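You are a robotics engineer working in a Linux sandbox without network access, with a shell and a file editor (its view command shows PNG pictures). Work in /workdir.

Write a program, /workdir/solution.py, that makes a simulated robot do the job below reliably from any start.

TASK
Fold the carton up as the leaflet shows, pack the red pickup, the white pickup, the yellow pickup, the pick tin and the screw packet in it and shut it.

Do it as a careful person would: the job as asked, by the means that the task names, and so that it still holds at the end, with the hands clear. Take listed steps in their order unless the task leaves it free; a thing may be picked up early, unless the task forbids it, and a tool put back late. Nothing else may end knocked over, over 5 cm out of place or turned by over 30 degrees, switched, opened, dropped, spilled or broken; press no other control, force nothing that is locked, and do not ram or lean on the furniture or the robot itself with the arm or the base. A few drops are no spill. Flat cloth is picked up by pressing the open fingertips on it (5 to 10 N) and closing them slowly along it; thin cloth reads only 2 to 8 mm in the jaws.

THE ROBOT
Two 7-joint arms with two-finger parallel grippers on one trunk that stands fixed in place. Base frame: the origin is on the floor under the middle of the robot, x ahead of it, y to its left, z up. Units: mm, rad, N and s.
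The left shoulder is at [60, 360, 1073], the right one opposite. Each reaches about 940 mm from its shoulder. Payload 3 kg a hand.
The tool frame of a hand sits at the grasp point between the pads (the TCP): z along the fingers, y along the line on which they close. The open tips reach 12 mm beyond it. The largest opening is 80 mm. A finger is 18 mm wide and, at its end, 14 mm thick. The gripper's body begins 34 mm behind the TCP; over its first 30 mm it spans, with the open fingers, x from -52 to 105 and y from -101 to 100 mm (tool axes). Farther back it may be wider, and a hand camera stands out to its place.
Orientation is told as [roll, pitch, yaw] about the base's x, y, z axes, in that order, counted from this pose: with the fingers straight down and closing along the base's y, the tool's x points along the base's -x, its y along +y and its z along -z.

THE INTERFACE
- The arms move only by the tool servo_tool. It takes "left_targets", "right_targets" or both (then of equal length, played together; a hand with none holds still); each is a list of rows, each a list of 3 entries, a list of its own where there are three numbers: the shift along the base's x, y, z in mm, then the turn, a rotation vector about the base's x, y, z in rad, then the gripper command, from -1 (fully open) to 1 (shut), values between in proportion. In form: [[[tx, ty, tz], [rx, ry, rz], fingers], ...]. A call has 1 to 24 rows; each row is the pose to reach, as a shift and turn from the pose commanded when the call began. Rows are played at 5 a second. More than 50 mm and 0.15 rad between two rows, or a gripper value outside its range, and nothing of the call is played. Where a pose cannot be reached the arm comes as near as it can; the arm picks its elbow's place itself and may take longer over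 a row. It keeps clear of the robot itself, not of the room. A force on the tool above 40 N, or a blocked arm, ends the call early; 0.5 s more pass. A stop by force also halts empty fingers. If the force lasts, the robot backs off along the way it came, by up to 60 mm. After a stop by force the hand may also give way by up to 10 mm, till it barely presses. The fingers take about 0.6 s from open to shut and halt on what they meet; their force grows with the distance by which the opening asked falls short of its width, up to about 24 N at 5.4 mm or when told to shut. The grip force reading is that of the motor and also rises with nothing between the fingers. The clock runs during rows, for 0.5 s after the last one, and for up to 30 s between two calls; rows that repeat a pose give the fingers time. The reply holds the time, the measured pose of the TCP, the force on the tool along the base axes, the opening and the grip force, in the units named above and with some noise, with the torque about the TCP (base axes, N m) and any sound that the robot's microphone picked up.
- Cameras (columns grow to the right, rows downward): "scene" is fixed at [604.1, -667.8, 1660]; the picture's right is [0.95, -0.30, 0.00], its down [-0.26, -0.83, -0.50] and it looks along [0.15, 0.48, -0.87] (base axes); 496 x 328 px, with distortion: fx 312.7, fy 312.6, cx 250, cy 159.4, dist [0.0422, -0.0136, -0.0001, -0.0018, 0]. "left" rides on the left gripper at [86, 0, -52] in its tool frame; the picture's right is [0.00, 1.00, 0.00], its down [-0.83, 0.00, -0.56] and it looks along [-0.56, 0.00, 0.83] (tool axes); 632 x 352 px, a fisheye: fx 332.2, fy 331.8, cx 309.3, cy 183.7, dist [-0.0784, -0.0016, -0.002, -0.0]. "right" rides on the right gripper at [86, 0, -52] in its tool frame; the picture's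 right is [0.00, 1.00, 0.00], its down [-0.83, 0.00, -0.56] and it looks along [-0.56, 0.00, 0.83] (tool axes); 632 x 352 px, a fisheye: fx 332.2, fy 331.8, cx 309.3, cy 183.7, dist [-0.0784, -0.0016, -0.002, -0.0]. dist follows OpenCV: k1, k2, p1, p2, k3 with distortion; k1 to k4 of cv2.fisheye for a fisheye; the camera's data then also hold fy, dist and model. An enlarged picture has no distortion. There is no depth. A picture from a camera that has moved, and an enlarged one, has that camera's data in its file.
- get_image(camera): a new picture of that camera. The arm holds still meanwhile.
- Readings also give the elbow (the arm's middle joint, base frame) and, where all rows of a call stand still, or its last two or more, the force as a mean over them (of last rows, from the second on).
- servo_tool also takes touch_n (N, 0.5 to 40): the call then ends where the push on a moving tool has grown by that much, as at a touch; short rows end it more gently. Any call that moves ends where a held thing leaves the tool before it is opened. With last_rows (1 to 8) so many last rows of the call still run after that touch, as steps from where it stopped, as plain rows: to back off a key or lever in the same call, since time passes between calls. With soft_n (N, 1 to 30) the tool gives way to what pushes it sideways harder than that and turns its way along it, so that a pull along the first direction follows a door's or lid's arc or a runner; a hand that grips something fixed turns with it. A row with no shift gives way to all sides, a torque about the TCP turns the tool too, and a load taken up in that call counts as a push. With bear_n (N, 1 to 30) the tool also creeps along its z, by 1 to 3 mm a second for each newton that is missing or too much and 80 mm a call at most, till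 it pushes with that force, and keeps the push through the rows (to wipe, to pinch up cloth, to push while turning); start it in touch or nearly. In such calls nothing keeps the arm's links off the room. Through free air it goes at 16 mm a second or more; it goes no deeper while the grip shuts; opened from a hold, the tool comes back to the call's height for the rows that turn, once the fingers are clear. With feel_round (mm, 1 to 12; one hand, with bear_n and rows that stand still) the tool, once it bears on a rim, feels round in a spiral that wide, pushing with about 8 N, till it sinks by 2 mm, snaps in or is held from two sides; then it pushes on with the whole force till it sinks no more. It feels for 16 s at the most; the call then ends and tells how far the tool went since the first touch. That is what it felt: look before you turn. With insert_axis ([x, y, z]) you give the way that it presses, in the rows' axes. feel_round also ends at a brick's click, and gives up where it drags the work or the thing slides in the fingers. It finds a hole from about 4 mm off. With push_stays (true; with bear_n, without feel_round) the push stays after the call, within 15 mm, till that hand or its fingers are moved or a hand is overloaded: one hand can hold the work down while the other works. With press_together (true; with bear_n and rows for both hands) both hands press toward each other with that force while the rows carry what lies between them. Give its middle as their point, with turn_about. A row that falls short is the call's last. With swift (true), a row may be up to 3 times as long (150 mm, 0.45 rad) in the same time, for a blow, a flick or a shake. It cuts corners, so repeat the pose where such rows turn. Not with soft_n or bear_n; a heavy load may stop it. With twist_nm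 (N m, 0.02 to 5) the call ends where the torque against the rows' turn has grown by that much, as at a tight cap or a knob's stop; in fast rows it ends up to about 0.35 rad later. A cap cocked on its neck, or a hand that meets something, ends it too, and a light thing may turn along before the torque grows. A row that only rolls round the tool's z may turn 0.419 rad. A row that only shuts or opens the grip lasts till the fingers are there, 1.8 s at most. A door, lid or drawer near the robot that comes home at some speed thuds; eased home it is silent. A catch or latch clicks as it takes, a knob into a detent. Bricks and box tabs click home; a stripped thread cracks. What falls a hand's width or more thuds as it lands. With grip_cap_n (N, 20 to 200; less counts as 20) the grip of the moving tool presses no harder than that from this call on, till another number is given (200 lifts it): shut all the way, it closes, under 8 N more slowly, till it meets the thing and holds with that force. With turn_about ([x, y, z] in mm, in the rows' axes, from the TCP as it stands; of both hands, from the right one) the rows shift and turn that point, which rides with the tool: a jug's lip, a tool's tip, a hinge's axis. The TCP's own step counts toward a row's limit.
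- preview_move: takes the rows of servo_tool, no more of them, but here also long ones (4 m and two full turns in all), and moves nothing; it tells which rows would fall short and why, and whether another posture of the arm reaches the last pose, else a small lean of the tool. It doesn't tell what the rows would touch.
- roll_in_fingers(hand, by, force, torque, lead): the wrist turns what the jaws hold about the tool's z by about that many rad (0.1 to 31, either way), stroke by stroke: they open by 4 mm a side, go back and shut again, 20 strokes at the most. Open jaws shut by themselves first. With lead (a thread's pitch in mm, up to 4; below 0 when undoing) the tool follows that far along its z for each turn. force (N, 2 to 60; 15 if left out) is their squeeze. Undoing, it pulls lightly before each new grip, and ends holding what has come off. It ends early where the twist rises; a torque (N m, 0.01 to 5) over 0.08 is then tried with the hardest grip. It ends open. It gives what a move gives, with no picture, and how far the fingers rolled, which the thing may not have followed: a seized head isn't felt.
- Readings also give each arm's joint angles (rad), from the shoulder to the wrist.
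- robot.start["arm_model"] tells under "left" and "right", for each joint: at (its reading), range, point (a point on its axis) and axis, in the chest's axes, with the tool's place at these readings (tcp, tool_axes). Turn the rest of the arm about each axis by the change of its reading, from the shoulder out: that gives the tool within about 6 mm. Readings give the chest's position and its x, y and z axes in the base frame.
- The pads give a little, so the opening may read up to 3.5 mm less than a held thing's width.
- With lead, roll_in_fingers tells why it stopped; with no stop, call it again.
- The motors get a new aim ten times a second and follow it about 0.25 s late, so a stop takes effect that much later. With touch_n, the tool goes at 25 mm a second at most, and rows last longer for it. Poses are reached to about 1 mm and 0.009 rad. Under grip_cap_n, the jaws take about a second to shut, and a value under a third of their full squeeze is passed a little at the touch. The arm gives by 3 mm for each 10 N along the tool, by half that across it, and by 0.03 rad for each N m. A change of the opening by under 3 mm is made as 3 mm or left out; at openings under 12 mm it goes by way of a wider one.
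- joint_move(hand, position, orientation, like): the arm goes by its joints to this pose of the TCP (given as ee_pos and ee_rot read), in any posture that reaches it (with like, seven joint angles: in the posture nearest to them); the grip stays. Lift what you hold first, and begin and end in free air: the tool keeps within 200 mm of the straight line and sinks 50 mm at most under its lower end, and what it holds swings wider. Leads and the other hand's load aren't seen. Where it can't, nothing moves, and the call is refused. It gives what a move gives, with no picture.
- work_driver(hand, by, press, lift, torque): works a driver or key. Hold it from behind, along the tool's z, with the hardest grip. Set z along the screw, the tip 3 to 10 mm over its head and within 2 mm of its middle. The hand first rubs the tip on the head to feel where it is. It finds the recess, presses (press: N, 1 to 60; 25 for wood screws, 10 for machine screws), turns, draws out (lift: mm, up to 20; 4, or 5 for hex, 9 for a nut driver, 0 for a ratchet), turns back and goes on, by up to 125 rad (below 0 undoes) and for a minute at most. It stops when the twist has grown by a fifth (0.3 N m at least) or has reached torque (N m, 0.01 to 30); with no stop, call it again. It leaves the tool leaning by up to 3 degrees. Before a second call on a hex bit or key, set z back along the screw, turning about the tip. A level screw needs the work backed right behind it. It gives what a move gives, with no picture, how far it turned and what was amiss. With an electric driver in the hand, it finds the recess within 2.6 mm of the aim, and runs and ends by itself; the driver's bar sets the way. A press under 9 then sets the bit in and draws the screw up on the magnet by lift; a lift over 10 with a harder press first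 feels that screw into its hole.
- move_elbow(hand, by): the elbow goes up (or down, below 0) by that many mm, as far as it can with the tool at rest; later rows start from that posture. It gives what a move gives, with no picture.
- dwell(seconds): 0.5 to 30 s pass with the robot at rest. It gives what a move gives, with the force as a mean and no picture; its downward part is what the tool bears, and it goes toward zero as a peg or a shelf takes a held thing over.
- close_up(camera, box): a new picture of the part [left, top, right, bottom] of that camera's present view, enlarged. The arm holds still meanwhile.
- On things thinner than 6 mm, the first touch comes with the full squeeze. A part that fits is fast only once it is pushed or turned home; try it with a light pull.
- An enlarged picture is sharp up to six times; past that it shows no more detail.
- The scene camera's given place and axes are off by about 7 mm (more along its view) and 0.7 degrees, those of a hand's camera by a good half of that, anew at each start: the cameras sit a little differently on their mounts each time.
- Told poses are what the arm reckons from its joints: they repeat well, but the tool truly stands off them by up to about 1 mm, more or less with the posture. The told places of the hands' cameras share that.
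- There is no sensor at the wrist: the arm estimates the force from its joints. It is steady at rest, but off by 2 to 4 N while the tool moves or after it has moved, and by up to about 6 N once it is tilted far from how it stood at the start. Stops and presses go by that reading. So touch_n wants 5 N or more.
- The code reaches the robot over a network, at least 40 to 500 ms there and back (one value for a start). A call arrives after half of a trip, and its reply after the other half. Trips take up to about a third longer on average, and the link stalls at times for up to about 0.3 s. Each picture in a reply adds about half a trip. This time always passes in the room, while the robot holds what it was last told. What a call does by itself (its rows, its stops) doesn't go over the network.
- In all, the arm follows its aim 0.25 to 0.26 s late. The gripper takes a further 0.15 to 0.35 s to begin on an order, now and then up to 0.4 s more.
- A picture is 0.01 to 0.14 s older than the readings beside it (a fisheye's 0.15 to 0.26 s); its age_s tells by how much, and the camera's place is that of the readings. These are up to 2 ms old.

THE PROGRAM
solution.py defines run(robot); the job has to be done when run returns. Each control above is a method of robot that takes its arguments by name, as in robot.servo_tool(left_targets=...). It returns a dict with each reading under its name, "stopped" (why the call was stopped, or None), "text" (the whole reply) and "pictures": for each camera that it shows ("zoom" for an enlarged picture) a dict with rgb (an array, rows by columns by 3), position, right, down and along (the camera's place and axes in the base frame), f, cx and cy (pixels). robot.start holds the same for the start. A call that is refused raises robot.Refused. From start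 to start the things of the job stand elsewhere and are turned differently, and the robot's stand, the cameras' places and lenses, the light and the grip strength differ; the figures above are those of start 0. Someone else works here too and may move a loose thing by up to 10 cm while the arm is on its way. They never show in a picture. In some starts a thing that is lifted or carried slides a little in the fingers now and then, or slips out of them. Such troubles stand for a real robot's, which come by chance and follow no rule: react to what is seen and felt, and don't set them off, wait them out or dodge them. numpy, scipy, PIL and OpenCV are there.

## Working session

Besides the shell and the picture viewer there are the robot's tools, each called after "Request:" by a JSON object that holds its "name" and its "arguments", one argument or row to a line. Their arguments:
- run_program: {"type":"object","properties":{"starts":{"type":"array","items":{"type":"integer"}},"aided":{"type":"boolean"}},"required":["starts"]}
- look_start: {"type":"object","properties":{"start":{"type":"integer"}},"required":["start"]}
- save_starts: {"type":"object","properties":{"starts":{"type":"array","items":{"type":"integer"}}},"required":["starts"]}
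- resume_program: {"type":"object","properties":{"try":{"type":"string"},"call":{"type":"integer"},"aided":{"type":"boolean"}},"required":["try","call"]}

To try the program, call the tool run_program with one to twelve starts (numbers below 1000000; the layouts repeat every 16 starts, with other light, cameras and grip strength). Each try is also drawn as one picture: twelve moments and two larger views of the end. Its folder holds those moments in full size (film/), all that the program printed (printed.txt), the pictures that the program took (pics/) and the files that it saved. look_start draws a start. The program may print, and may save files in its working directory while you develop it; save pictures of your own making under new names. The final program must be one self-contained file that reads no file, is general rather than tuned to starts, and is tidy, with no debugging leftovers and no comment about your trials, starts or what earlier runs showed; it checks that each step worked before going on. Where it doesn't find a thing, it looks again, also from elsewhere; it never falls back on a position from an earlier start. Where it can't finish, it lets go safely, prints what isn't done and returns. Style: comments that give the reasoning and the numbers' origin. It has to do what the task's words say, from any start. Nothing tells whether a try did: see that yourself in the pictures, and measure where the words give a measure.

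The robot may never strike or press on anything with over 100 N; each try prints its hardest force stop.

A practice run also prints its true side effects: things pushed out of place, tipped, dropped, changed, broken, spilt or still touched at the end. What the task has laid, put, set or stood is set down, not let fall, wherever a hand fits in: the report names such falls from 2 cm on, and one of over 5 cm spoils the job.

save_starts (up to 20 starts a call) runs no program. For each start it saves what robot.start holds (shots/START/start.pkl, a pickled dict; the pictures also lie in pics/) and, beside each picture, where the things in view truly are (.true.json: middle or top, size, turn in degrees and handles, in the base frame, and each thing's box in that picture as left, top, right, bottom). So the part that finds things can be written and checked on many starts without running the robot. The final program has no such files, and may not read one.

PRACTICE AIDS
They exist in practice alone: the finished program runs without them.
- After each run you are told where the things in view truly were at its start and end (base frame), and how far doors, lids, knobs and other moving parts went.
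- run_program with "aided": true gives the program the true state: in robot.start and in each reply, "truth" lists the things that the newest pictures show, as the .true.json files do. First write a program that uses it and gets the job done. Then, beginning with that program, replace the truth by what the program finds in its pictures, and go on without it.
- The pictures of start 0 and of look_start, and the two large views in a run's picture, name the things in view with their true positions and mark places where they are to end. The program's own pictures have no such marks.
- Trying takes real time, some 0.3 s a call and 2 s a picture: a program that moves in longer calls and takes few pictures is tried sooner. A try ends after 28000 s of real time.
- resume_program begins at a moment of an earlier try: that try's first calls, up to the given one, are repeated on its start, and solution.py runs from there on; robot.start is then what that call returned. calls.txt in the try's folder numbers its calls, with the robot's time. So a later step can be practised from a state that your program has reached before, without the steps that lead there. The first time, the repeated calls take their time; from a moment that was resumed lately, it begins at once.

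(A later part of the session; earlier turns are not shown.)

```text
truly, at the end (base frame, mm): carton middle [629.0, -127.0, 741.0], turned 180.0 degrees; red pickup middle [584.0, -100.0, 752.0], turned 89.0 degrees; carton inside top [629.0, -128.0, 743.0], turned 180.0 degrees; white pickup middle [623.0, -97.0, 752.0], turned 91.0 degrees; yellow pickup middle [663.0, -110.0, 752.0], turned 90.0 degrees; pick tin middle [653.0, -173.0, 751.0], turned 122.0 degrees; screw packet middle [590.0, -169.0, 751.0], turned 89.0 degrees; packing board middle [722.0, 209.0, 744.0], turned 73.0 degrees; carton wall top middle [630.0, -43.0, 791.0], turned to 90.3 degrees (shut 90.0, open 0.0); carton right front ear middle [572.0, -43.0, 766.0], turned to 89.6 degrees (shut 90.0, open 0.0); carton front wall middle [630.0, -40.0, 766.0], turned to 89.4 degrees (shut 90.0, open 0.0); carton inner wall middle [630.0, -47.0, 766.0], turned to 88.9 degrees (shut 90.0, open 0.0); grey t-shirt middle [715.0, 456.0, 781.0], its own corners (two of the hem, then the upper outer ends) [[579.0, 500.0, 742.0], [715.0, 474.0, 741.0], [629.0, 379.0, 743.0], [645.0, 534.0, 741.0]], the middle of its top edge [854.0, 447.0, 749.0], 13% lying open; carton right side middle [542.0, -126.0, 766.0], turned to 89.3 degrees (shut 90.0, open 0.0); carton right lid wing middle [550.0, -130.0, 771.0], turned to 98.0 degrees (shut 90.0, open 0.0); carton lid middle [629.0, -134.0, 789.0], turned to 92.9 degrees (shut 90.0, open 0.0)
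truly, parts that move: carton right side turns from 90 (shut) to 0 (open) degrees: 0 at the start, 0 to 139.7 on the way, 89.3 at the end; carton right front ear turns from 90 (shut) to 0 (open) degrees: -0 at the start, -6.5 to 123.4 on the way, 89.6 at the end; carton right back ear turns from 90 (shut) to 0 (open) degrees: 0 at the start, -6.6 to 162.3 on the way, 89.4 at the end; carton front wall turns from 90 (shut) to 0 (open) degrees: -0 at the start, -0.5 to 93.9 on the way, 89.4 at the end; carton wall top turns from 90 (shut) to 0 (open) degrees: -0 at the start, -0.7 to 98.7 on the way, 90.3 at the end; carton back wall turns from 90 (shut) to 0 (open) degrees: -0 at the start, -0.2 to 90.6 on the way, 87.8 at the end; carton inner wall turns from 90 (shut) to 0 (open) degrees: 0 at the start, 0 to 107 on the way, 88.9 at the end; carton right lid wing turns from 90 (shut) to 0 (open) degrees: 0 at the start, 0 to 171 on the way, 98 at the end
90 r743 q0.91 in -39 -32 err -0.8 0.1 1 z759 tilt19
  thing563 screw packet 589 -162 -90 r743 q0.91 in -39 -32 err -0.8 0.1 1 z759 tilt19
   felt 15.8 e[1 1 0] F[-0 -1 -2] w46 d 1 1 -1
  see573 r q0.60 625 -133 -0.4 err -3.7 -4.3 0.6 BA35/35
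   felt 20.1 e[0 1 0] F[-0 -1 -0] w35 d 1 1 -1
  see581 r q0.56 625 -136 -0.6 err -3.7 -7.3 0.4 BA36/35
  thing588 screw packet 590 -168 -90 r748 q0.60 in -39 -37 err 0.8 2.3 1 z751 tilt0
  see591 r q0.71 625 -135 -0.4 err -3.6 -5.5 0.6 BA36/35
  thing594 pick tin 652 -173 -90 r797 q0.87 in 23 -43 err -0.2 1.5 0 z751 tilt0
  see597 r q0.59 626 -136 -0.6 err -3.3 -6.7 0.4 BA36/35
  thing603 white pickup 622 -98 -90 r725 q0.91 in -7 32 err -0.4 0.6 0 z752 tilt0
  see606 r q0.74 625 -134 -0.4 err -3.7 -5.2 0.6 BA35/35
  thing651 yellow pickup 648 -63 -87 r725 q0.63 in 20 67 err 1.4 2.6 3 z781 tilt57
  thing651 yellow pickup 648 -63 -87 r725 q0.63 in 20 67 err 1.4 2.6 3 z781 tilt57
   felt 19.3 e[0 -0 0] F[-1 -1 -0] w27 d 1 1 -1
  see659 r q0.69 626 -135 -0.6 err -2.8 -6.5 0.4 BA36/35
   felt 23.7 e[1 0 0] F[-0 -1 -0] w20 d 1 1 -1
  see667 r q0.76 626 -135 -0.6 err -3.1 -6.0 0.4 BA36/35
  thing674 yellow pickup 664 -109 -90 r764 q0.60 in 35 22 err 0.6 2.5 0 z752 tilt0
  see677 r q0.73 625 -136 -0.5 err -3.9 -6.5 0.5 BA36/35
  thing680 red pickup 584 -98 -90 r695 q0.88 in -45 32 err 0.6 3.3 1 z752 tilt0
  see683 r q0.73 625 -135 -0.5 err -3.7 -5.6 0.5 BA36/35
  thing689 screw packet 590 -168 -90 r748 q0.60 in -39 -37 err 0.8 2.3 1 z751 tilt0
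  see692 r q0.72 625 -135 -0.5 err -3.6 -5.8 0.5 BA36/35
== shut call 692 t1526
   steady e[0 1 5] F[-2 2 11] w80 BA35 LI-1 FL56 Wn98 Wf98 d 2 1 -1
   raised e[0 -0 -0] F[-0 -1 0] w76 BA91 LI18 FL56 Wn98 Wf98 d 2 1 -1
   47 e[1 -2 0] F[1 -3 1] w75 BA91 LI40 FL56 Wn98 Wf98 d 2 1 -1
   22 e[1 -1 1] F[1 -4 1] w76 BA91 LI65 FL56 Wn98 Wf98 d 2 3 -1
   bent e[-0 2 -0] F[2 1 -2] w79 BA91 LI63 FL116 Wn98 Wf98 d 2 3 0
   in e[1 -1 2] F[-1 -3 4] w75 BA90 LI79 FL118 Wn98 Wf98 d 2 3 0
   left off e[0 -0 1] F[0 -1 1] w76 BA89 LI81 FL94 Wn98 Wf98 d 2 3 0
   home e[1 -0 1] F[0 -0 2] w76 BA88 LI93 FL94 Wn98 Wf98 d 2 3 0
   off e[0 -0 -0] F[-0 -0 0] w76 BA88 LI93 FL87 Wn98 Wf98 d 2 3 0
== end call 720 t1616
------------------------------------------------------------------------------------------------------------------------------------------------------------------------------------------------------------------------------------------------------------------------------------------------------------

start 101: the program ran to its end; ended at 1367 s after 576 calls; force stops 0; side effects: yellow pickup was let fall 5 cm into its place; picture: runs/122_start101/film.png
truly, at the start (base frame, mm): carton middle [711.0, -220.0, 741.0], turned 172.0 degrees; red pickup middle [826.0, 85.0, 758.0], turned -105.0 degrees; carton inside top [711.0, -221.0, 743.0], turned 172.0 degrees; white pickup middle [769.0, 97.0, 758.0], turned -114.0 degrees; yellow pickup middle [711.0, 108.0, 758.0], turned -107.0 degrees; pick tin middle [656.0, 176.0, 757.0], turned -99.0 degrees; screw packet middle [630.0, 100.0, 757.0], turned -115.0 degrees; carton right back ear middle [585.0, -314.0, 741.0], turned to 0.0 degrees (shut 90.0, open 0.0); carton right side middle [601.0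, -204.0, 741.0], turned to 0.0 degrees (shut 90.0, open 0.0); grey t-shirt middle [715.0, 356.0, 781.0], its own corners (two of the hem, then the upper outer ends) [[579.0, 400.0, 742.0], [715.0, 374.0, 741.0], [629.0, 279.0, 743.0], [645.0, 434.0, 741.0]], the middle of its top edge [854.0, 347.0, 749.0], 13% lying open; carton right lid wing middle [580.0, -424.0, 741.0], turned to 0.0 degrees (shut 90.0, open 0.0); carton back wall middle [695.0, -330.0, 741.0], turned to -0.0 degrees (shut 90.0, open 0.0); carton right front ear middle [617.0, -93.0, 741.0], turned to -0.0 degrees (shut 90.0, open 0.0); carton lid middle [680.0, -435.0, 741.0], turned to 0.0 degrees (shut 90.0, open 0.0); packing board middle [724.0, 110.0, 744.0], turned -109.0 degrees; carton front wall middle [727.0, -110.0, 741.0], turned to -0.0 degrees (shut 90.0, open 0.0)
truly, at the end (base frame, mm): carton middle [625.0, -130.0, 741.0], turned -179.0 degrees; red pickup middle [584.0, -104.0, 752.0], turned -90.0 degrees; carton inside top [625.0, -131.0, 743.0], turned -179.0 degrees; white pickup middle [624.0, -101.0, 752.0], turned -90.0 degrees; yellow pickup middle [664.0, -98.0, 752.0], turned -89.0 degrees; pick tin middle [656.0, -177.0, 751.0], turned -59.0 degrees; screw packet middle [586.0, -174.0, 751.0], turned -89.0 degrees; grey t-shirt middle [715.0, 356.0, 781.0], its own corners (two of the hem, then the upper outer ends) [[579.0, 400.0, 742.0], [715.0, 374.0, 741.0], [629.0, 279.0, 743.0], [645.0, 434.0, 741.0]], the middle of its top edge [854.0, 347.0, 749.0], 13% lying open; carton wall top middle [624.0, -46.0, 791.0], turned to 89.9 degrees (shut 90.0, open 0.0); packing board middle [724.0, 110.0, 744.0], turned -109.0 degrees; carton front wall middle [624.0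, -43.0, 766.0], turned to 89.4 degrees (shut 90.0, open 0.0); carton inner wall middle [624.0, -50.0, 766.0], turned to 89.3 degrees (shut 90.0, open 0.0); carton right side middle [539.0, -131.0, 766.0], turned to 90.7 degrees (shut 90.0, open 0.0); carton right lid wing middle [545.0, -135.0, 770.0], turned to 97.3 degrees (shut 90.0, open 0.0); carton lid middle [625.0, -137.0, 789.0], turned to 93.6 degrees (shut 90.0, open 0.0); carton right back ear middle [567.0, -214.0, 766.0], turned to 89.5 degrees (shut 90.0, open 0.0)
truly, parts that move: carton right back ear turns from 90 (shut) to 0 (open) degrees: 0 at the start, -6 to 164.3 on the way, 89.5 at the end; carton right side turns from 90 (shut) to 0 (open) degrees: 0 at the start, 0 to 139.2 on the way, 90.7 at the end; carton right lid wing turns from 90 (shut) to 0 (open) degrees: 0 at the start, 0 to 170.4 on the way, 97.3 at the end; carton back wall turns from 90 (shut) to 0 (open) degrees: -0 at the start, -1.1 to 90.7 on the way, 87.5 at the end; carton right front ear turns from 90 (shut) to 0 (open) degrees: -0 at the start, -5.8 to 125.9 on the way, 89.6 at the end; carton lid turns from 90 (shut) to 0 (open) degrees: 0 at the start, -3.1 to 93.6 on the way, 93.6 at the end; carton front wall turns from 90 (shut) to 0 (open) degrees: -0 at the start, -0.2 to 93.8 on the way, 89.4 at the end; carton left side turns from 90 (shut) to 0 (open) degrees: 0 at the start, -0.1 to 143.7 on the way, 90.9 at the end
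5 d -5 1 0
  see469 r q0.45 624 -132 0.3 err -0.3 -2.2 0.3 BA35/35
  thing473 pick tin 655 -175 -90 r801 q0.87 in 26 -44 err 0.3 2.7 0 z751 tilt0
  see476 r q0.50 623 -135 0.2 err -0.6 -4.9 0.2 BA35/35
  thing479 red pickup 828 86 -105 r815 q0.92 in 197 218 err 1.8 1.2 0 z758 tilt0
   felt 25.0 e[0 -0 0] F[1 0 -1] w0 d -5 1 0
   dragged [-33.  12.   0.] e[1 -0 3] F[1 -3 3] w0 d -5 1 0
  see487 r q0.73 624 -131 0.2 err 0.1 -0.9 0.2 BA34/35
  thing491 red pickup 796 98 -105 r781 q0.92 in 166 230 err 2.2 1.0 0 z758 tilt0
   felt 7.9 e[1 0 0] F[0 2 1] w33 d -5 1 0
  see500 r q0.73 624 -131 0.2 err 0.2 -0.6 0.2 BA34/35
   felt 6.1 e[1 -1 0] F[2 0 -1] w18 d -5 1 0
  see508 r q0.72 624 -131 0.2 err -0.0 -1.4 0.2 BA34/35
  thing512 red pickup 586 -98 -90 r697 q0.85 in -44 33 err 1.8 5.2 0 z752 tilt0
  see515 r q0.77 624 -132 0.2 err -0.2 -1.8 0.2 BA35/35
  thing518 screw packet 586 -169 -90 r746 q0.87 in -43 -39 err 0.8 3.6 0 z751 tilt0
  see521 r q0.52 623 -135 0.1 err -0.6 -4.6 0.1 BA35/35
  thing527 yellow pickup 666 -98 -90 r760 q0.74 in 37 33 err 2.3 0.1 0 z752 tilt0
  see530 r q0.77 624 -132 0.2 err -0.1 -1.6 0.2 BA35/35
  thing533 white pickup 626 -100 -90 r729 q0.87 in -4 31 err 1.8 1.4 0 z752 tilt0
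  see536 r q0.76 624 -133 0.2 err -0.4 -2.5 0.2 BA35/35
  thing539 pick tin 655 -175 -90 r801 q0.87 in 26 -44 err 0.3 2.7 0 z751 tilt0
  see542 r q0.59 624 -134 0.2 err -0.2 -3.5 0.2 BA35/35
  thing545 red pickup 586 -98 -90 r697 q0.85 in -44 33 err 1.8 5.2 0 z752 tilt0
  see548 r q0.74 624 -131 0.2 err -0.1 -1.5 0.2 BA35/35
== shut call 548 t1278
   steady e[0 -1 5] F[-3 3 9] w80 BA35 LI-1 FL57 Wn98 Wf98 d 1 -0 -1
   raised e[-1 -0 0] F[1 -4 0] w76 BA91 LI18 FL57 Wn98 Wf98 d 2 -0 -1
   47 e[1 -1 0] F[1 -3 -2] w76 BA91 LI41 FL57 Wn98 Wf98 d 2 -0 -1
   22 e[0 -1 0] F[-0 -2 0] w76 BA91 LI65 FL57 Wn98 Wf98 d 2 1 -1
   bent e[0 0 -0] F[0 4 -0] w80 BA86 LI71 FL112 Wn98 Wf98 d 2 1 -1
   in e[1 -1 1] F[-1 -5 3] w76 BA87 LI83 FL108 Wn98 Wf98 d 2 -0 0
   left off e[1 -1 0] F[0 -3 1] w76 BA87 LI84 FL92 Wn98 Wf98 d 2 -0 0
   home e[1 -0 0] F[-0 -1 0] w76 BA88 LI94 FL92 Wn97 Wf98 d 2 -0 0
   off e[-0 -0 -1] F[-1 -2 0] w76 BA88 LI94 FL86 Wn97 Wf98 d 2 -0 0
== end call 576 t1367
------------------------------------------------------------------------------------------------------------------------------------------------------------------------------------------------------------------------------------------------------------------------------------------------------------

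start 102: the program ran to its end; ended at 1257 s after 623 calls; force stops 0; side effects: none; picture: runs/122_start102/film.png
truly, at the start (base frame, mm): carton middle [697.0, -190.0, 741.0], turned -150.0 degrees; red pickup middle [822.0, 212.0, 758.0], turned -70.0 degrees; carton inside top [697.0, -192.0, 743.0], turned -150.0 degrees; white pickup middle [769.0, 189.0, 758.0], turned -79.0 degrees; yellow pickup middle [715.0, 166.0, 758.0], turned -72.0 degrees; pick tin middle [631.0, 190.0, 757.0], turned -64.0 degrees; screw packet middle [653.0, 113.0, 757.0], turned -80.0 degrees; carton right side middle [601.0, -247.0, 741.0], turned to 0.0 degrees (shut 90.0, open 0.0); carton right back ear middle [657.0, -342.0, 741.0], turned to 0.0 degrees (shut 90.0, open 0.0); carton back wall middle [753.0, -286.0, 741.0], turned to -0.0 degrees (shut 90.0, open 0.0); carton right front ear middle [544.0, -149.0, 741.0], turned to -0.0 degrees (shut 90.0, open 0.0); carton right lid wing middle [721.0, -432.0, 741.0], turned to 0.0 degrees (shut 90.0, open 0.0); carton front wall middle [640.0, -94.0, 741.0], turned to -0.0 degrees (shut 90.0, open 0.0); carton lid middle [806.0, -378.0, 741.0], turned to 0.0 degrees (shut 90.0, open 0.0); carton wall top middle [626.0, -70.0, 741.0], turned to -0.0 degrees (shut 90.0, open 0.0); carton left side middle [792.0, -134.0, 741.0], turned to 0.0 degrees (shut 90.0, open 0.0)
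truly, at the end (base frame, mm): carton middle [627.0, -128.0, 741.0], turned -179.0 degrees; red pickup middle [586.0, -100.0, 752.0], turned -89.0 degrees; carton inside top [627.0, -129.0, 743.0], turned -179.0 degrees; white pickup middle [625.0, -97.0, 752.0], turned -89.0 degrees; yellow pickup middle [667.0, -99.0, 752.0], turned -90.0 degrees; pick tin middle [657.0, -173.0, 751.0], turned 124.0 degrees; screw packet middle [588.0, -170.0, 751.0], turned -89.0 degrees; packing board middle [724.0, 174.0, 744.0], turned -74.0 degrees; carton wall top middle [626.0, -44.0, 791.0], turned to 88.1 degrees (shut 90.0, open 0.0); carton front wall middle [626.0, -41.0, 766.0], turned to 89.4 degrees (shut 90.0, open 0.0); carton inner wall middle [626.0, -48.0, 767.0], turned to 91.1 degrees (shut 90.0, open 0.0); grey t-shirt middle [715.0, 456.0, 781.0], its own corners (two of the hem, then the upper outer ends) [[579.0, 500.0, 742.0], [715.0, 474.0, 741.0], [629.0, 379.0, 743.0], [645.0, 535.0, 741.0]], the middle of its top edge [854.0, 447.0, 749.0], 13% lying open; carton right side middle [541.0, -129.0, 766.0], turned to 90.6 degrees (shut 90.0, open 0.0); carton right lid wing middle [548.0, -133.0, 771.0], turned to 97.0 degrees (shut 90.0, open 0.0); carton lid middle [627.0, -135.0, 790.0], turned to 93.1 degrees (shut 90.0, open 0.0); carton right back ear middle [570.0, -212.0, 766.0], turned to 89.5 degrees (shut 90.0, open 0.0)
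truly, parts that move: carton right side turns from 90 (shut) to 0 (open) degrees: 0 at the start, 0 to 139.2 on the way, 90.6 at the end; carton right back ear turns from 90 (shut) to 0 (open) degrees: 0 at the start, -5.8 to 163.9 on the way, 89.5 at the end; carton back wall turns from 90 (shut) to 0 (open) degrees: -0 at the start, -0.4 to 90.7 on the way, 87.5 at the end; carton right front ear turns from 90 (shut) to 0 (open) degrees: -0 at the start, -5.7 to 126.6 on the way, 89.6 at the end; carton right lid wing turns from 90 (shut) to 0 (open) degrees: 0 at the start, 0 to 170.4 on the way, 97 at the end; carton front wall turns from 90 (shut) to 0 (open) degrees: -0 at the start, -0.1 to 94.1 on the way, 89.4 at the end; carton lid turns from 90 (shut) to 0 (open) degrees: 0 at the start, -3.1 to 93.1 on the way, 93.1 at the end; carton wall top turns from 90 (shut) to 0 (open) degrees: -0 at the start, -0.5 to 98.7 on the way, 88.1 at the end
white pickup 768 185 -78 r729 q0.91 in 140 315 err -1.0 -3.5 1 z758 tilt0
   felt 7.5 e[1 -0 0] F[-1 -1 -1] w33 d -2 -0 -0
  see522 r q0.80 624 -132 0.7 err -2.7 -1.5 0.7 BA35/35
   felt 5.6 e[1 -1 0] F[-1 -0 0] w18 d -2 -0 -0
  see530 r q0.75 624 -133 0.7 err -3.1 -3.5 0.7 BA36/35
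  thing534 white pickup 624 -99 -90 r727 q0.84 in -5 31 err -0.9 -0.8 0 z752 tilt0
  see537 r q0.78 624 -133 0.7 err -3.1 -3.2 0.7 BA36/35
  thing540 red pickup 822 211 -72 r776 q0.87 in 194 340 err 0.0 -1.0 -2 z758 tilt0
   felt 7.4 e[0 0 0] F[-1 -0 1] w34 d -2 -0 -0
  see547 r q0.81 624 -132 0.7 err -2.6 -1.8 0.7 BA35/35
   felt 5.8 e[0 -1 0] F[-0 -1 1] w18 d -2 -0 -0
  see555 r q0.75 624 -132 0.7 err -2.8 -2.3 0.7 BA35/35
  thing559 red pickup 584 -99 -90 r697 q0.89 in -45 31 err -0.9 2.1 0 z752 tilt0
  see562 r q0.80 624 -132 0.7 err -2.9 -2.3 0.7 BA35/35
  thing565 screw packet 586 -169 -90 r746 q0.91 in -43 -39 err -0.7 2.1 0 z751 tilt0
  see568 r q0.62 624 -133 0.6 err -2.8 -3.3 0.6 BA36/35
  thing571 yellow pickup 664 -100 -90 r759 q0.86 in 35 29 err -1.9 0.8 0 z752 tilt0
  see574 r q0.80 625 -134 0.6 err -2.5 -3.5 0.6 BA36/35
  thing580 pick tin 652 -176 -90 r799 q0.74 in 23 -46 err -3.7 -0.2 0 z751 tilt180
  see583 r q0.74 624 -133 0.7 err -2.9 -2.7 0.7 BA35/35
  thing586 white pickup 624 -99 -90 r727 q0.85 in -5 31 err -0.9 -0.8 0 z752 tilt0
  see589 r q0.77 624 -133 0.7 err -3.1 -3.2 0.7 BA36/35
  thing592 red pickup 584 -100 -90 r698 q0.88 in -45 29 err -0.9 0.6 0 z752 tilt0
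  see595 r q0.78 624 -132 0.7 err -2.7 -2.5 0.7 BA35/35
== shut call 595 t1178
   steady e[0 -0 5] F[-3 0 8] w80 BA35 LI-1 FL56 Wn97 Wf98 d 2 -1 -1
   raised e[0 0 0] F[-1 -3 -0] w76 BA91 LI19 FL56 Wn97 Wf98 d 2 -1 -1
   47 e[0 0 1] F[-1 -4 -1] w76 BA91 LI41 FL56 Wn97 Wf98 d 2 -1 -1
   22 e[0 1 1] F[-0 -2 0] w76 BA91 LI65 FL56 Wn97 Wf98 d 2 2 -0
   bent e[-0 1 -1] F[-1 2 -2] w80 BA91 LI63 FL116 Wn97 Wf98 d 2 2 -0
   in e[1 -0 2] F[-2 -4 2] w76 BA87 LI82 FL112 Wn97 Wf98 d 2 1 -0
   left off e[0 1 1] F[-2 -2 -0] w76 BA87 LI83 FL92 Wn97 Wf98 d 2 1 -0
   home e[0 0 1] F[-1 -0 -0] w76 BA88 LI93 FL92 Wn97 Wf97 d 2 1 -0
   off e[0 1 0] F[-1 -1 -2] w76 BA88 LI93 FL87 Wn97 Wf97 d 2 1 -0
== end call 623 t1257
------------------------------------------------------------------------------------------------------------------------------------------------------------------------------------------------------------------------------------------------------------------------------------------------------------

start 103: the program ran to its end; ended at 1488 s after 713 calls; force stops 0; side effects: px tin was dropped, not set down; pick tin was let fall 7 cm into its place; picture: runs/122_start103/film.png
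truly, at the start (base frame, mm): carton middle [696.0, -274.0, 741.0], turned -154.0 degrees; red pickup middle [820.0, 140.0, 758.0], turned -87.0 degrees; carton inside top [697.0, -276.0, 743.0], turned -154.0 degrees; white pickup middle [762.0, 134.0, 758.0], turned -96.0 degrees; yellow pickup middle [704.0, 127.0, 758.0], turned -89.0 degrees; pick tin middle [631.0, 174.0, 757.0], turned -81.0 degrees; screw packet middle [629.0, 94.0, 757.0], turned -97.0 degrees; carton right front ear middle [548.0, -220.0, 741.0], turned to -0.0 degrees (shut 90.0, open 0.0); carton wall top middle [636.0, -148.0, 741.0], turned to -0.0 degrees (shut 90.0, open 0.0); carton inner wall middle [624.0, -124.0, 741.0], turned to 0.0 degrees (shut 90.0, open 0.0); carton front wall middle [648.0, -174.0, 741.0], turned to -0.0 degrees (shut 90.0, open 0.0); carton right side middle [596.0, -322.0, 741.0], turned to 0.0 degrees (shut 90.0, open 0.0); grey t-shirt middle [715.0, 356.0, 781.0], its own corners (two of the hem, then the upper outer ends) [[579.0, 400.0, 742.0], [715.0, 374.0, 741.0], [629.0, 279.0, 743.0], [645.0, 434.0, 741.0]], the middle of its top edge [854.0, 347.0, 749.0], 13% lying open; carton left front ear middle [748.0, -125.0, 741.0], turned to -0.0 degrees (shut 90.0, open 0.0); packing board middle [715.0, 133.0, 744.0], turned -91.0 degrees; carton left side middle [796.0, -226.0, 741.0], turned to 0.0 degrees (shut 90.0, open 0.0)
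truly, at the end (base frame, mm): carton middle [625.0, -127.0, 741.0], turned -179.0 degrees; red pickup middle [585.0, -102.0, 752.0], turned -89.0 degrees; carton inside top [625.0, -129.0, 743.0], turned -179.0 degrees; white pickup middle [625.0, -97.0, 752.0], turned -90.0 degrees; yellow pickup middle [665.0, -100.0, 752.0], turned -89.0 degrees; pick tin middle [645.0, -169.0, 751.0], turned 23.0 degrees; screw packet middle [586.0, -174.0, 751.0], turned -95.0 degrees; packing board middle [715.0, 132.0, 744.0], turned -91.0 degrees; grey t-shirt middle [715.0, 356.0, 781.0], its own corners (two of the hem, then the upper outer ends) [[579.0, 400.0, 742.0], [715.0, 374.0, 741.0], [629.0, 279.0, 743.0], [645.0, 434.0, 741.0]], the middle of its top edge [854.0, 347.0, 749.0], 13% lying open; carton wall top middle [624.0, -44.0, 790.0], turned to 91.9 degrees (shut 90.0, open 0.0); carton front wall middle [624.0, -40.0, 766.0], turned to 89.4 degrees (shut 90.0, open 0.0); carton inner wall middle [624.0, -47.0, 766.0], turned to 87.2 degrees (shut 90.0, open 0.0); carton right side middle [539.0, -128.0, 766.0], turned to 90.4 degrees (shut 90.0, open 0.0); carton right lid wing middle [546.0, -132.0, 770.0], turned to 97.4 degrees (shut 90.0, open 0.0); carton lid middle [625.0, -134.0, 789.0], turned to 93.7 degrees (shut 90.0, open 0.0); carton right back ear middle [567.0, -211.0, 766.0], turned to 89.5 degrees (shut 90.0, open 0.0)
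truly, parts that move: carton right front ear turns from 90 (shut) to 0 (open) degrees: -0 at the start, -8.6 to 123.7 on the way, 89.6 at the end; carton wall top turns from 90 (shut) to 0 (open) degrees: -0 at the start, -0.5 to 98.5 on the way, 91.9 at the end; carton inner wall turns from 90 (shut) to 0 (open) degrees: 0 at the start, 0 to 107.9 on the way, 87.2 at the end; carton front wall turns from 90 (shut) to 0 (open) degrees: -0 at the start, -0.4 to 94.2 on the way, 89.4 at the end; carton right side turns from 90 (shut) to 0 (open) degrees: 0 at the start, 0 to 141.1 on the way, 90.4 at the end; carton left front ear turns from 90 (shut) to 0 (open) degrees: -0 at the start, -16.9 to 116.6 on the way, 89.6 at the end; carton left side turns from 90 (shut) to 0 (open) degrees: 0 at the start, -0.1 to 144.2 on the way, 91 at the end; carton back wall turns from 90 (shut) to 0 (open) degrees: -0 at the start, -0.6 to 90.6 on the way, 87.5 at the end
-90 r798 q0.60 in 14 -56 err 0.4 3.2 0 z751 tilt180
  thing589 pick tin 642 -186 -90 r798 q0.60 in 14 -56 err 0.4 3.2 0 z751 tilt180
   felt 19.1 e[1 -0 0] F[-1 0 -0] w0 d -5 1 -0
   dragged [-13.  12.   0.] e[1 -0 3] F[1 -2 5] w0 d -5 1 -0
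  see597 r q0.59 621 -133 0.7 err -3.3 -4.5 0.7 BA34/34
  thing619 pick tin 631 -173 -90 r781 q0.60 in 2 -44 err 0.6 3.6 0 z751 tilt180
  thing619 pick tin 631 -173 -90 r781 q0.60 in 2 -44 err 0.6 3.6 0 z751 tilt180
   felt 18.7 e[1 0 0] F[-1 1 1] w0 d -5 1 -0
   dragged [13.  7.  0.] e[0 -0 3] F[-2 -0 5] w0 d -5 1 -0
  see629 r q0.55 621 -133 0.7 err -3.1 -3.9 0.7 BA34/34
  thing637 pick tin 644 -167 -90 r787 q0.60 in 15 -38 err -0.4 2.6 0 z751 tilt180
  thing637 pick tin 644 -167 -90 r787 q0.60 in 15 -38 err -0.4 2.6 0 z751 tilt180
   felt 19.6 e[0 -0 0] F[-2 1 0] w57 d -5 1 -0
Trouble with packing the pick tin: it is not in the fingers.
  see648 r q0.71 621 -134 0.7 err -3.2 -4.6 0.7 BA34/34
  thing655 pick tin 644 -167 -90 r787 q0.60 in 15 -38 err -0.4 2.6 0 z751 tilt180
  thing655 pick tin 644 -167 -90 r787 q0.60 in 15 -38 err -0.4 2.6 0 z751 tilt180
   felt 19.7 e[1 0 0] F[0 -1 1] w57 d -5 1 -0
Trouble with packing the pick tin: it is not in the fingers.
  see666 r q0.71 621 -134 0.7 err -3.2 -4.7 0.7 BA34/34
  thing673 pick tin 644 -167 -90 r787 q0.60 in 15 -38 err -0.4 2.6 0 z751 tilt180
  see676 r q0.76 621 -133 0.7 err -3.0 -3.9 0.7 BA34/34
  thing682 red pickup 585 -102 -90 r699 q0.91 in -44 27 err 0.5 -0.4 0 z752 tilt0
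  see685 r q0.80 621 -133 0.7 err -2.8 -3.8 0.7 BA34/34
== shut call 685 t1405
   steady e[1 1 4] F[-4 2 12] w80 BA34 LI-1 FL56 Wn98 Wf97 d 2 0 -1
   raised e[-1 -0 1] F[0 -1 3] w76 BA91 LI18 FL56 Wn98 Wf97 d 3 0 -1
   47 e[-1 -1 -1] F[-0 -2 2] w76 BA91 LI41 FL56 Wn98 Wf97 d 3 0 -1
   22 e[-0 -0 0] F[-0 -2 4] w76 BA91 LI65 FL56 Wn98 Wf97 d 3 2 -1
   bent e[0 1 -1] F[-0 3 -2] w80 BA91 LI63 FL115 Wn98 Wf97 d 3 2 -1
   in e[-0 -1 2] F[-2 -2 5] w76 BA89 LI80 FL115 Wn98 Wf97 d 3 2 0
   left off e[-1 -1 0] F[-1 -0 3] w76 BA87 LI83 FL92 Wn98 Wf97 d 3 2 0
   home e[-1 -0 1] F[-0 2 2] w76 BA88 LI94 FL92 Wn97 Wf97 d 3 2 0
   off e[-1 0 -0] F[0 1 -1] w76 BA88 LI94 FL86 Wn97 Wf97 d 3 2 0
== end call 713 t1488
------------------------------------------------------------------------------------------------------------------------------------------------------------------------------------------------------------------------------------------------------------------------------------------------------------

start 104: the program ran to its end; ended at 1284 s after 572 calls; force stops 0; side effects: none; picture: runs/122_start104/film.png
truly, at the start (base frame, mm): carton middle [721.0, -164.0, 741.0], turned 173.0 degrees; red pickup middle [840.0, 157.0, 758.0], turned -94.0 degrees; carton inside top [720.0, -166.0, 743.0], turned 173.0 degrees; white pickup middle [781.0, 157.0, 758.0], turned -103.0 degrees; yellow pickup middle [723.0, 157.0, 758.0], turned -96.0 degrees; pick tin middle [656.0, 213.0, 757.0], turned -88.0 degrees; screw packet middle [645.0, 133.0, 757.0], turned -104.0 degrees; carton right back ear middle [596.0, -259.0, 741.0], turned to 0.0 degrees (shut 90.0, open 0.0); carton back wall middle [706.0, -274.0, 741.0], turned to -0.0 degrees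 (shut 90.0, open 0.0); carton right side middle [610.0, -150.0, 741.0], turned to 0.0 degrees (shut 90.0, open 0.0); carton right lid wing middle [592.0, -370.0, 741.0], turned to 0.0 degrees (shut 90.0, open 0.0); carton lid middle [692.0, -380.0, 741.0], turned to 0.0 degrees (shut 90.0, open 0.0); packing board middle [735.0, 161.0, 744.0], turned -98.0 degrees; grey t-shirt middle [715.0, 456.0, 781.0], its own corners (two of the hem, then the upper outer ends) [[579.0, 500.0, 742.0], [715.0, 474.0, 741.0], [629.0, 379.0, 743.0], [645.0, 534.0, 741.0]], the middle of its top edge [854.0, 447.0, 749.0], 13% lying open; carton left back ear middle [816.0, -288.0, 741.0], turned to 0.0 degrees (shut 90.0, open 0.0); carton right front ear middle [625.0, -38.0, 741.0], turned to -0.0 degrees (shut 90.0, open 0.0)
truly, at the end (base frame, mm): carton middle [627.0, -127.0, 741.0], turned -180.0 degrees; red pickup middle [586.0, -103.0, 752.0], turned -91.0 degrees; carton inside top [627.0, -129.0, 743.0], turned -180.0 degrees; white pickup middle [627.0, -96.0, 752.0], turned -90.0 degrees; yellow pickup middle [666.0, -98.0, 752.0], turned -90.0 degrees; pick tin middle [655.0, -173.0, 751.0], turned -48.0 degrees; screw packet middle [588.0, -169.0, 751.0], turned -91.0 degrees; packing board middle [735.0, 161.0, 744.0], turned -98.0 degrees; carton wall top middle [627.0, -44.0, 791.0], turned to 87.0 degrees (shut 90.0, open 0.0); carton front wall middle [627.0, -40.0, 766.0], turned to 89.4 degrees (shut 90.0, open 0.0); carton inner wall middle [627.0, -47.0, 767.0], turned to 92.1 degrees (shut 90.0, open 0.0); grey t-shirt middle [715.0, 456.0, 781.0], its own corners (two of the hem, then the upper outer ends) [[579.0, 500.0, 742.0], [715.0, 474.0, 741.0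], [629.0, 379.0, 743.0], [645.0, 534.0, 741.0]], the middle of its top edge [854.0, 447.0, 749.0], 13% lying open; carton right side middle [541.0, -128.0, 766.0], turned to 90.8 degrees (shut 90.0, open 0.0); carton right lid wing middle [548.0, -132.0, 771.0], turned to 97.6 degrees (shut 90.0, open 0.0); carton lid middle [627.0, -134.0, 789.0], turned to 93.2 degrees (shut 90.0, open 0.0); carton right back ear middle [569.0, -211.0, 766.0], turned to 89.5 degrees (shut 90.0, open 0.0)
truly, parts that move: carton right back ear turns from 90 (shut) to 0 (open) degrees: 0 at the start, -8.1 to 164.6 on the way, 89.5 at the end; carton back wall turns from 90 (shut) to 0 (open) degrees: -0 at the start, -0.2 to 90.7 on the way, 87.5 at the end; carton right side turns from 90 (shut) to 0 (open) degrees: 0 at the start, 0 to 140.7 on the way, 90.8 at the end; carton right lid wing turns from 90 (shut) to 0 (open) degrees: 0 at the start, -0.5 to 170.5 on the way, 97.6 at the end; carton lid turns from 90 (shut) to 0 (open) degrees: 0 at the start, -3.2 to 93.2 on the way, 93.2 at the end; carton left back ear turns from 90 (shut) to 0 (open) degrees: 0 at the start, -16.2 to 163.6 on the way, 89.5 at the end; carton right front ear turns from 90 (shut) to 0 (open) degrees: -0 at the start, -8 to 127 on the way, 89.6 at the end; carton left lid wing turns from 90 (shut) to 0 (open) degrees: 0 at the start, -1.5 to 170 on the way, 97.2 at the end
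78 627 -131 0.1 err 0.5 -0.9 0.1 BA34/35
  thing460 red pickup 814 160 -93 r780 q0.91 in 184 291 err 0.3 -3.2 1 z758 tilt0
   felt 7.1 e[-0 0 0] F[-2 0 1] w33 d -4 0 0
  see469 r q0.78 626 -131 0.2 err 0.4 -0.7 0.2 BA34/35
  DROP red pickup 0.68
Trouble with packing the red pickup: test drop.
  see476 r q0.72 626 -132 0.1 err 0.4 -1.9 0.1 BA34/35
  thing483 red pickup 587 -73 -84 r682 q0.87 in -42 57 err -3.6 0.9 6 z778 tilt48
  thing483 red pickup 587 -73 -84 r682 q0.87 in -42 57 err -3.6 0.9 6 z778 tilt48
   felt 17.3 e[0 -1 0] F[-1 -0 -1] w27 d -4 0 0
  see493 r q0.55 626 -132 0.1 err 0.3 -2.3 0.1 BA35/35
   felt 22.5 e[-0 -0 0] F[-1 -0 1] w20 d -4 0 0
  see501 r q0.78 626 -132 0.1 err 0.2 -2.0 0.1 BA34/35
  thing508 red pickup 584 -105 -90 r700 q0.92 in -46 25 err -1.3 -0.7 1 z752 tilt0
  see511 r q0.76 626 -131 0.1 err 0.3 -1.4 0.1 BA34/35
  thing514 screw packet 586 -171 -90 r748 q0.85 in -43 -41 err -0.5 0.3 1 z751 tilt0
  see517 r q0.57 626 -134 0.1 err -0.2 -3.8 0.1 BA35/35
  thing520 yellow pickup 665 -99 -90 r759 q0.86 in 35 31 err -0.3 0.6 0 z752 tilt0
  see523 r q0.79 627 -132 0.1 err 0.5 -2.3 0.1 BA35/35
  thing526 white pickup 626 -98 -90 r728 q0.86 in -4 33 err 0.2 -0.8 1 z752 tilt0
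  see529 r q0.77 626 -133 0.1 err 0.1 -2.5 0.1 BA35/35
  thing532 pick tin 654 -175 -90 r800 q0.87 in 25 -45 err 0.5 0.1 0 z751 tilt0
  see535 r q0.59 626 -133 -0.0 err 0.2 -3.4 -0.0 BA35/35
  thing541 red pickup 583 -106 -90 r700 q0.92 in -47 24 err -2.3 -1.7 1 z752 tilt0
  see544 r q0.77 626 -131 0.1 err 0.4 -1.4 0.1 BA34/35
== shut call 544 t1197
   steady e[-0 0 5] F[-3 2 8] w80 BA35 LI-1 FL56 Wn98 Wf97 d 1 -0 -0
   raised e[-1 -2 0] F[2 1 3] w76 BA91 LI18 FL56 Wn98 Wf97 d 2 -0 -0
   47 e[-1 -2 -0] F[1 1 1] w76 BA91 LI40 FL56 Wn98 Wf97 d 2 -0 -0
   22 e[-1 -2 0] F[2 2 2] w76 BA91 LI65 FL56 Wn98 Wf97 d 2 3 -0
   bent e[-0 1 -0] F[-1 3 -5] w80 BA91 LI62 FL114 Wn98 Wf97 d 2 3 -0
   in e[0 -2 2] F[-1 -1 5] w76 BA89 LI79 FL118 Wn98 Wf97 d 2 3 -0
   left off e[-1 -1 -0] F[-0 0 2] w76 BA87 LI84 FL92 Wn98 Wf97 d 2 3 -0
   home e[-0 -1 1] F[1 0 1] w76 BA88 LI93 FL92 Wn98 Wf97 d 2 3 -0
   off e[-1 -1 -0] F[1 2 0] w76 BA88 LI93 FL86 Wn98 Wf97 d 2 3 -0
== end call 572 t1284
------------------------------------------------------------------------------------------------------------------------------------------------------------------------------------------------------------------------------------------------------------------------------------------------------------

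start 108: the program ran to its end; ended at 1401 s after 614 calls; force stops 0; side effects: px white was dropped, not set down; px screws was dropped, not set down; white pickup was let fall 6 cm into its place; screw packet was let fall 7 cm into its place; picture: runs/122_start108/film.png
truly, at the start (base frame, mm): carton middle [715.0, -216.0, 741.0], turned -178.0 degrees; red pickup middle [678.0, 94.0, 758.0], turned 94.0 degrees; carton inside top [715.0, -218.0, 743.0], turned -178.0 degrees; white pickup middle [736.0, 102.0, 758.0], turned 85.0 degrees; yellow pickup middle [794.0, 109.0, 758.0], turned 92.0 degrees; pick tin middle [868.0, 63.0, 757.0], turned 100.0 degrees; screw packet middle [868.0, 143.0, 757.0], turned 84.0 degrees; carton right side middle [604.0, -219.0, 741.0], turned to 0.0 degrees (shut 90.0, open 0.0); carton right back ear middle [608.0, -330.0, 741.0], turned to 0.0 degrees (shut 90.0, open 0.0); grey t-shirt middle [715.0, 356.0, 781.0], its own corners (two of the hem, then the upper outer ends) [[579.0, 400.0, 742.0], [715.0, 374.0, 741.0], [629.0, 279.0, 743.0], [645.0, 434.0, 741.0]], the middle of its top edge [854.0, 347.0, 749.0], 13% lying open; carton right front ear middle [601.0, -107.0, 741.0], turned to -0.0 degrees (shut 90.0, open 0.0); carton back wall middle [719.0, -327.0, 741.0], turned to -0.0 degrees (shut 90.0, open 0.0); carton right lid wing middle [621.0, -440.0, 741.0], turned to 0.0 degrees (shut 90.0, open 0.0); packing board middle [783.0, 103.0, 744.0], turned 90.0 degrees; carton front wall middle [712.0, -105.0, 741.0], turned to -0.0 degrees (shut 90.0, open 0.0); carton lid middle [722.0, -433.0, 741.0], turned to 0.0 degrees (shut 90.0, open 0.0)
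truly, at the end (base frame, mm): carton middle [627.0, -127.0, 741.0], turned -180.0 degrees; red pickup middle [583.0, -100.0, 752.0], turned 90.0 degrees; carton inside top [627.0, -129.0, 743.0], turned -180.0 degrees; white pickup middle [622.0, -100.0, 752.0], turned 90.0 degrees; yellow pickup middle [663.0, -100.0, 752.0], turned 90.0 degrees; pick tin middle [654.0, -173.0, 751.0], turned 100.0 degrees; screw packet middle [588.0, -167.0, 751.0], turned 89.0 degrees; grey t-shirt middle [715.0, 356.0, 781.0], its own corners (two of the hem, then the upper outer ends) [[579.0, 400.0, 742.0], [715.0, 374.0, 741.0], [629.0, 279.0, 743.0], [645.0, 434.0, 741.0]], the middle of its top edge [854.0, 347.0, 749.0], 13% lying open; carton wall top middle [627.0, -44.0, 791.0], turned to 89.6 degrees (shut 90.0, open 0.0); carton front wall middle [627.0, -40.0, 766.0], turned to 89.4 degrees (shut 90.0, open 0.0); carton inner wall middle [627.0, -47.0, 766.0], turned to 89.5 degrees (shut 90.0, open 0.0); packing board middle [782.0, 104.0, 744.0], turned 90.0 degrees; carton right side middle [540.0, -127.0, 766.0], turned to 89.4 degrees (shut 90.0, open 0.0); carton right lid wing middle [547.0, -131.0, 770.0], turned to 97.5 degrees (shut 90.0, open 0.0); carton lid middle [627.0, -134.0, 789.0], turned to 93.5 degrees (shut 90.0, open 0.0); carton right back ear middle [568.0, -211.0, 766.0], turned to 89.5 degrees (shut 90.0, open 0.0)
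truly, parts that move: carton right side turns from 90 (shut) to 0 (open) degrees: 0 at the start, 0 to 141.3 on the way, 89.4 at the end; carton right back ear turns from 90 (shut) to 0 (open) degrees: 0 at the start, -9.3 to 164.3 on the way, 89.5 at the end; carton right front ear turns from 90 (shut) to 0 (open) degrees: -0 at the start, -9.2 to 127.6 on the way, 89.6 at the end; carton back wall turns from 90 (shut) to 0 (open) degrees: -0 at the start, -0.4 to 90.7 on the way, 87.6 at the end; carton right lid wing turns from 90 (shut) to 0 (open) degrees: 0 at the start, 0 to 170.2 on the way, 97.5 at the end; carton front wall turns from 90 (shut) to 0 (open) degrees: -0 at the start, -0.6 to 93.6 on the way, 89.4 at the end; carton lid turns from 90 (shut) to 0 (open) degrees: 0 at the start, -3.1 to 93.5 on the way, 93.5 at the end; carton wall top turns from 90 (shut) to 0 (open) degrees: -0 at the start, -0.5 to 99 on the way, 89.6 at the end

  see501 r q0.51 624 -132 0.0 err -2.4 -3.3 0.0 BA35/35
  thing508 screw packet 588 -166 -90 r745 q0.60 in -40 -36 err 0.9 2.8 2 z751 tilt0
  see511 r q0.80 624 -132 0.0 err -2.5 -3.4 0.0 BA35/35
  thing514 pick tin 867 63 -90 r860 q0.81 in 239 194 err 0.5 -1.2 0 z757 tilt0
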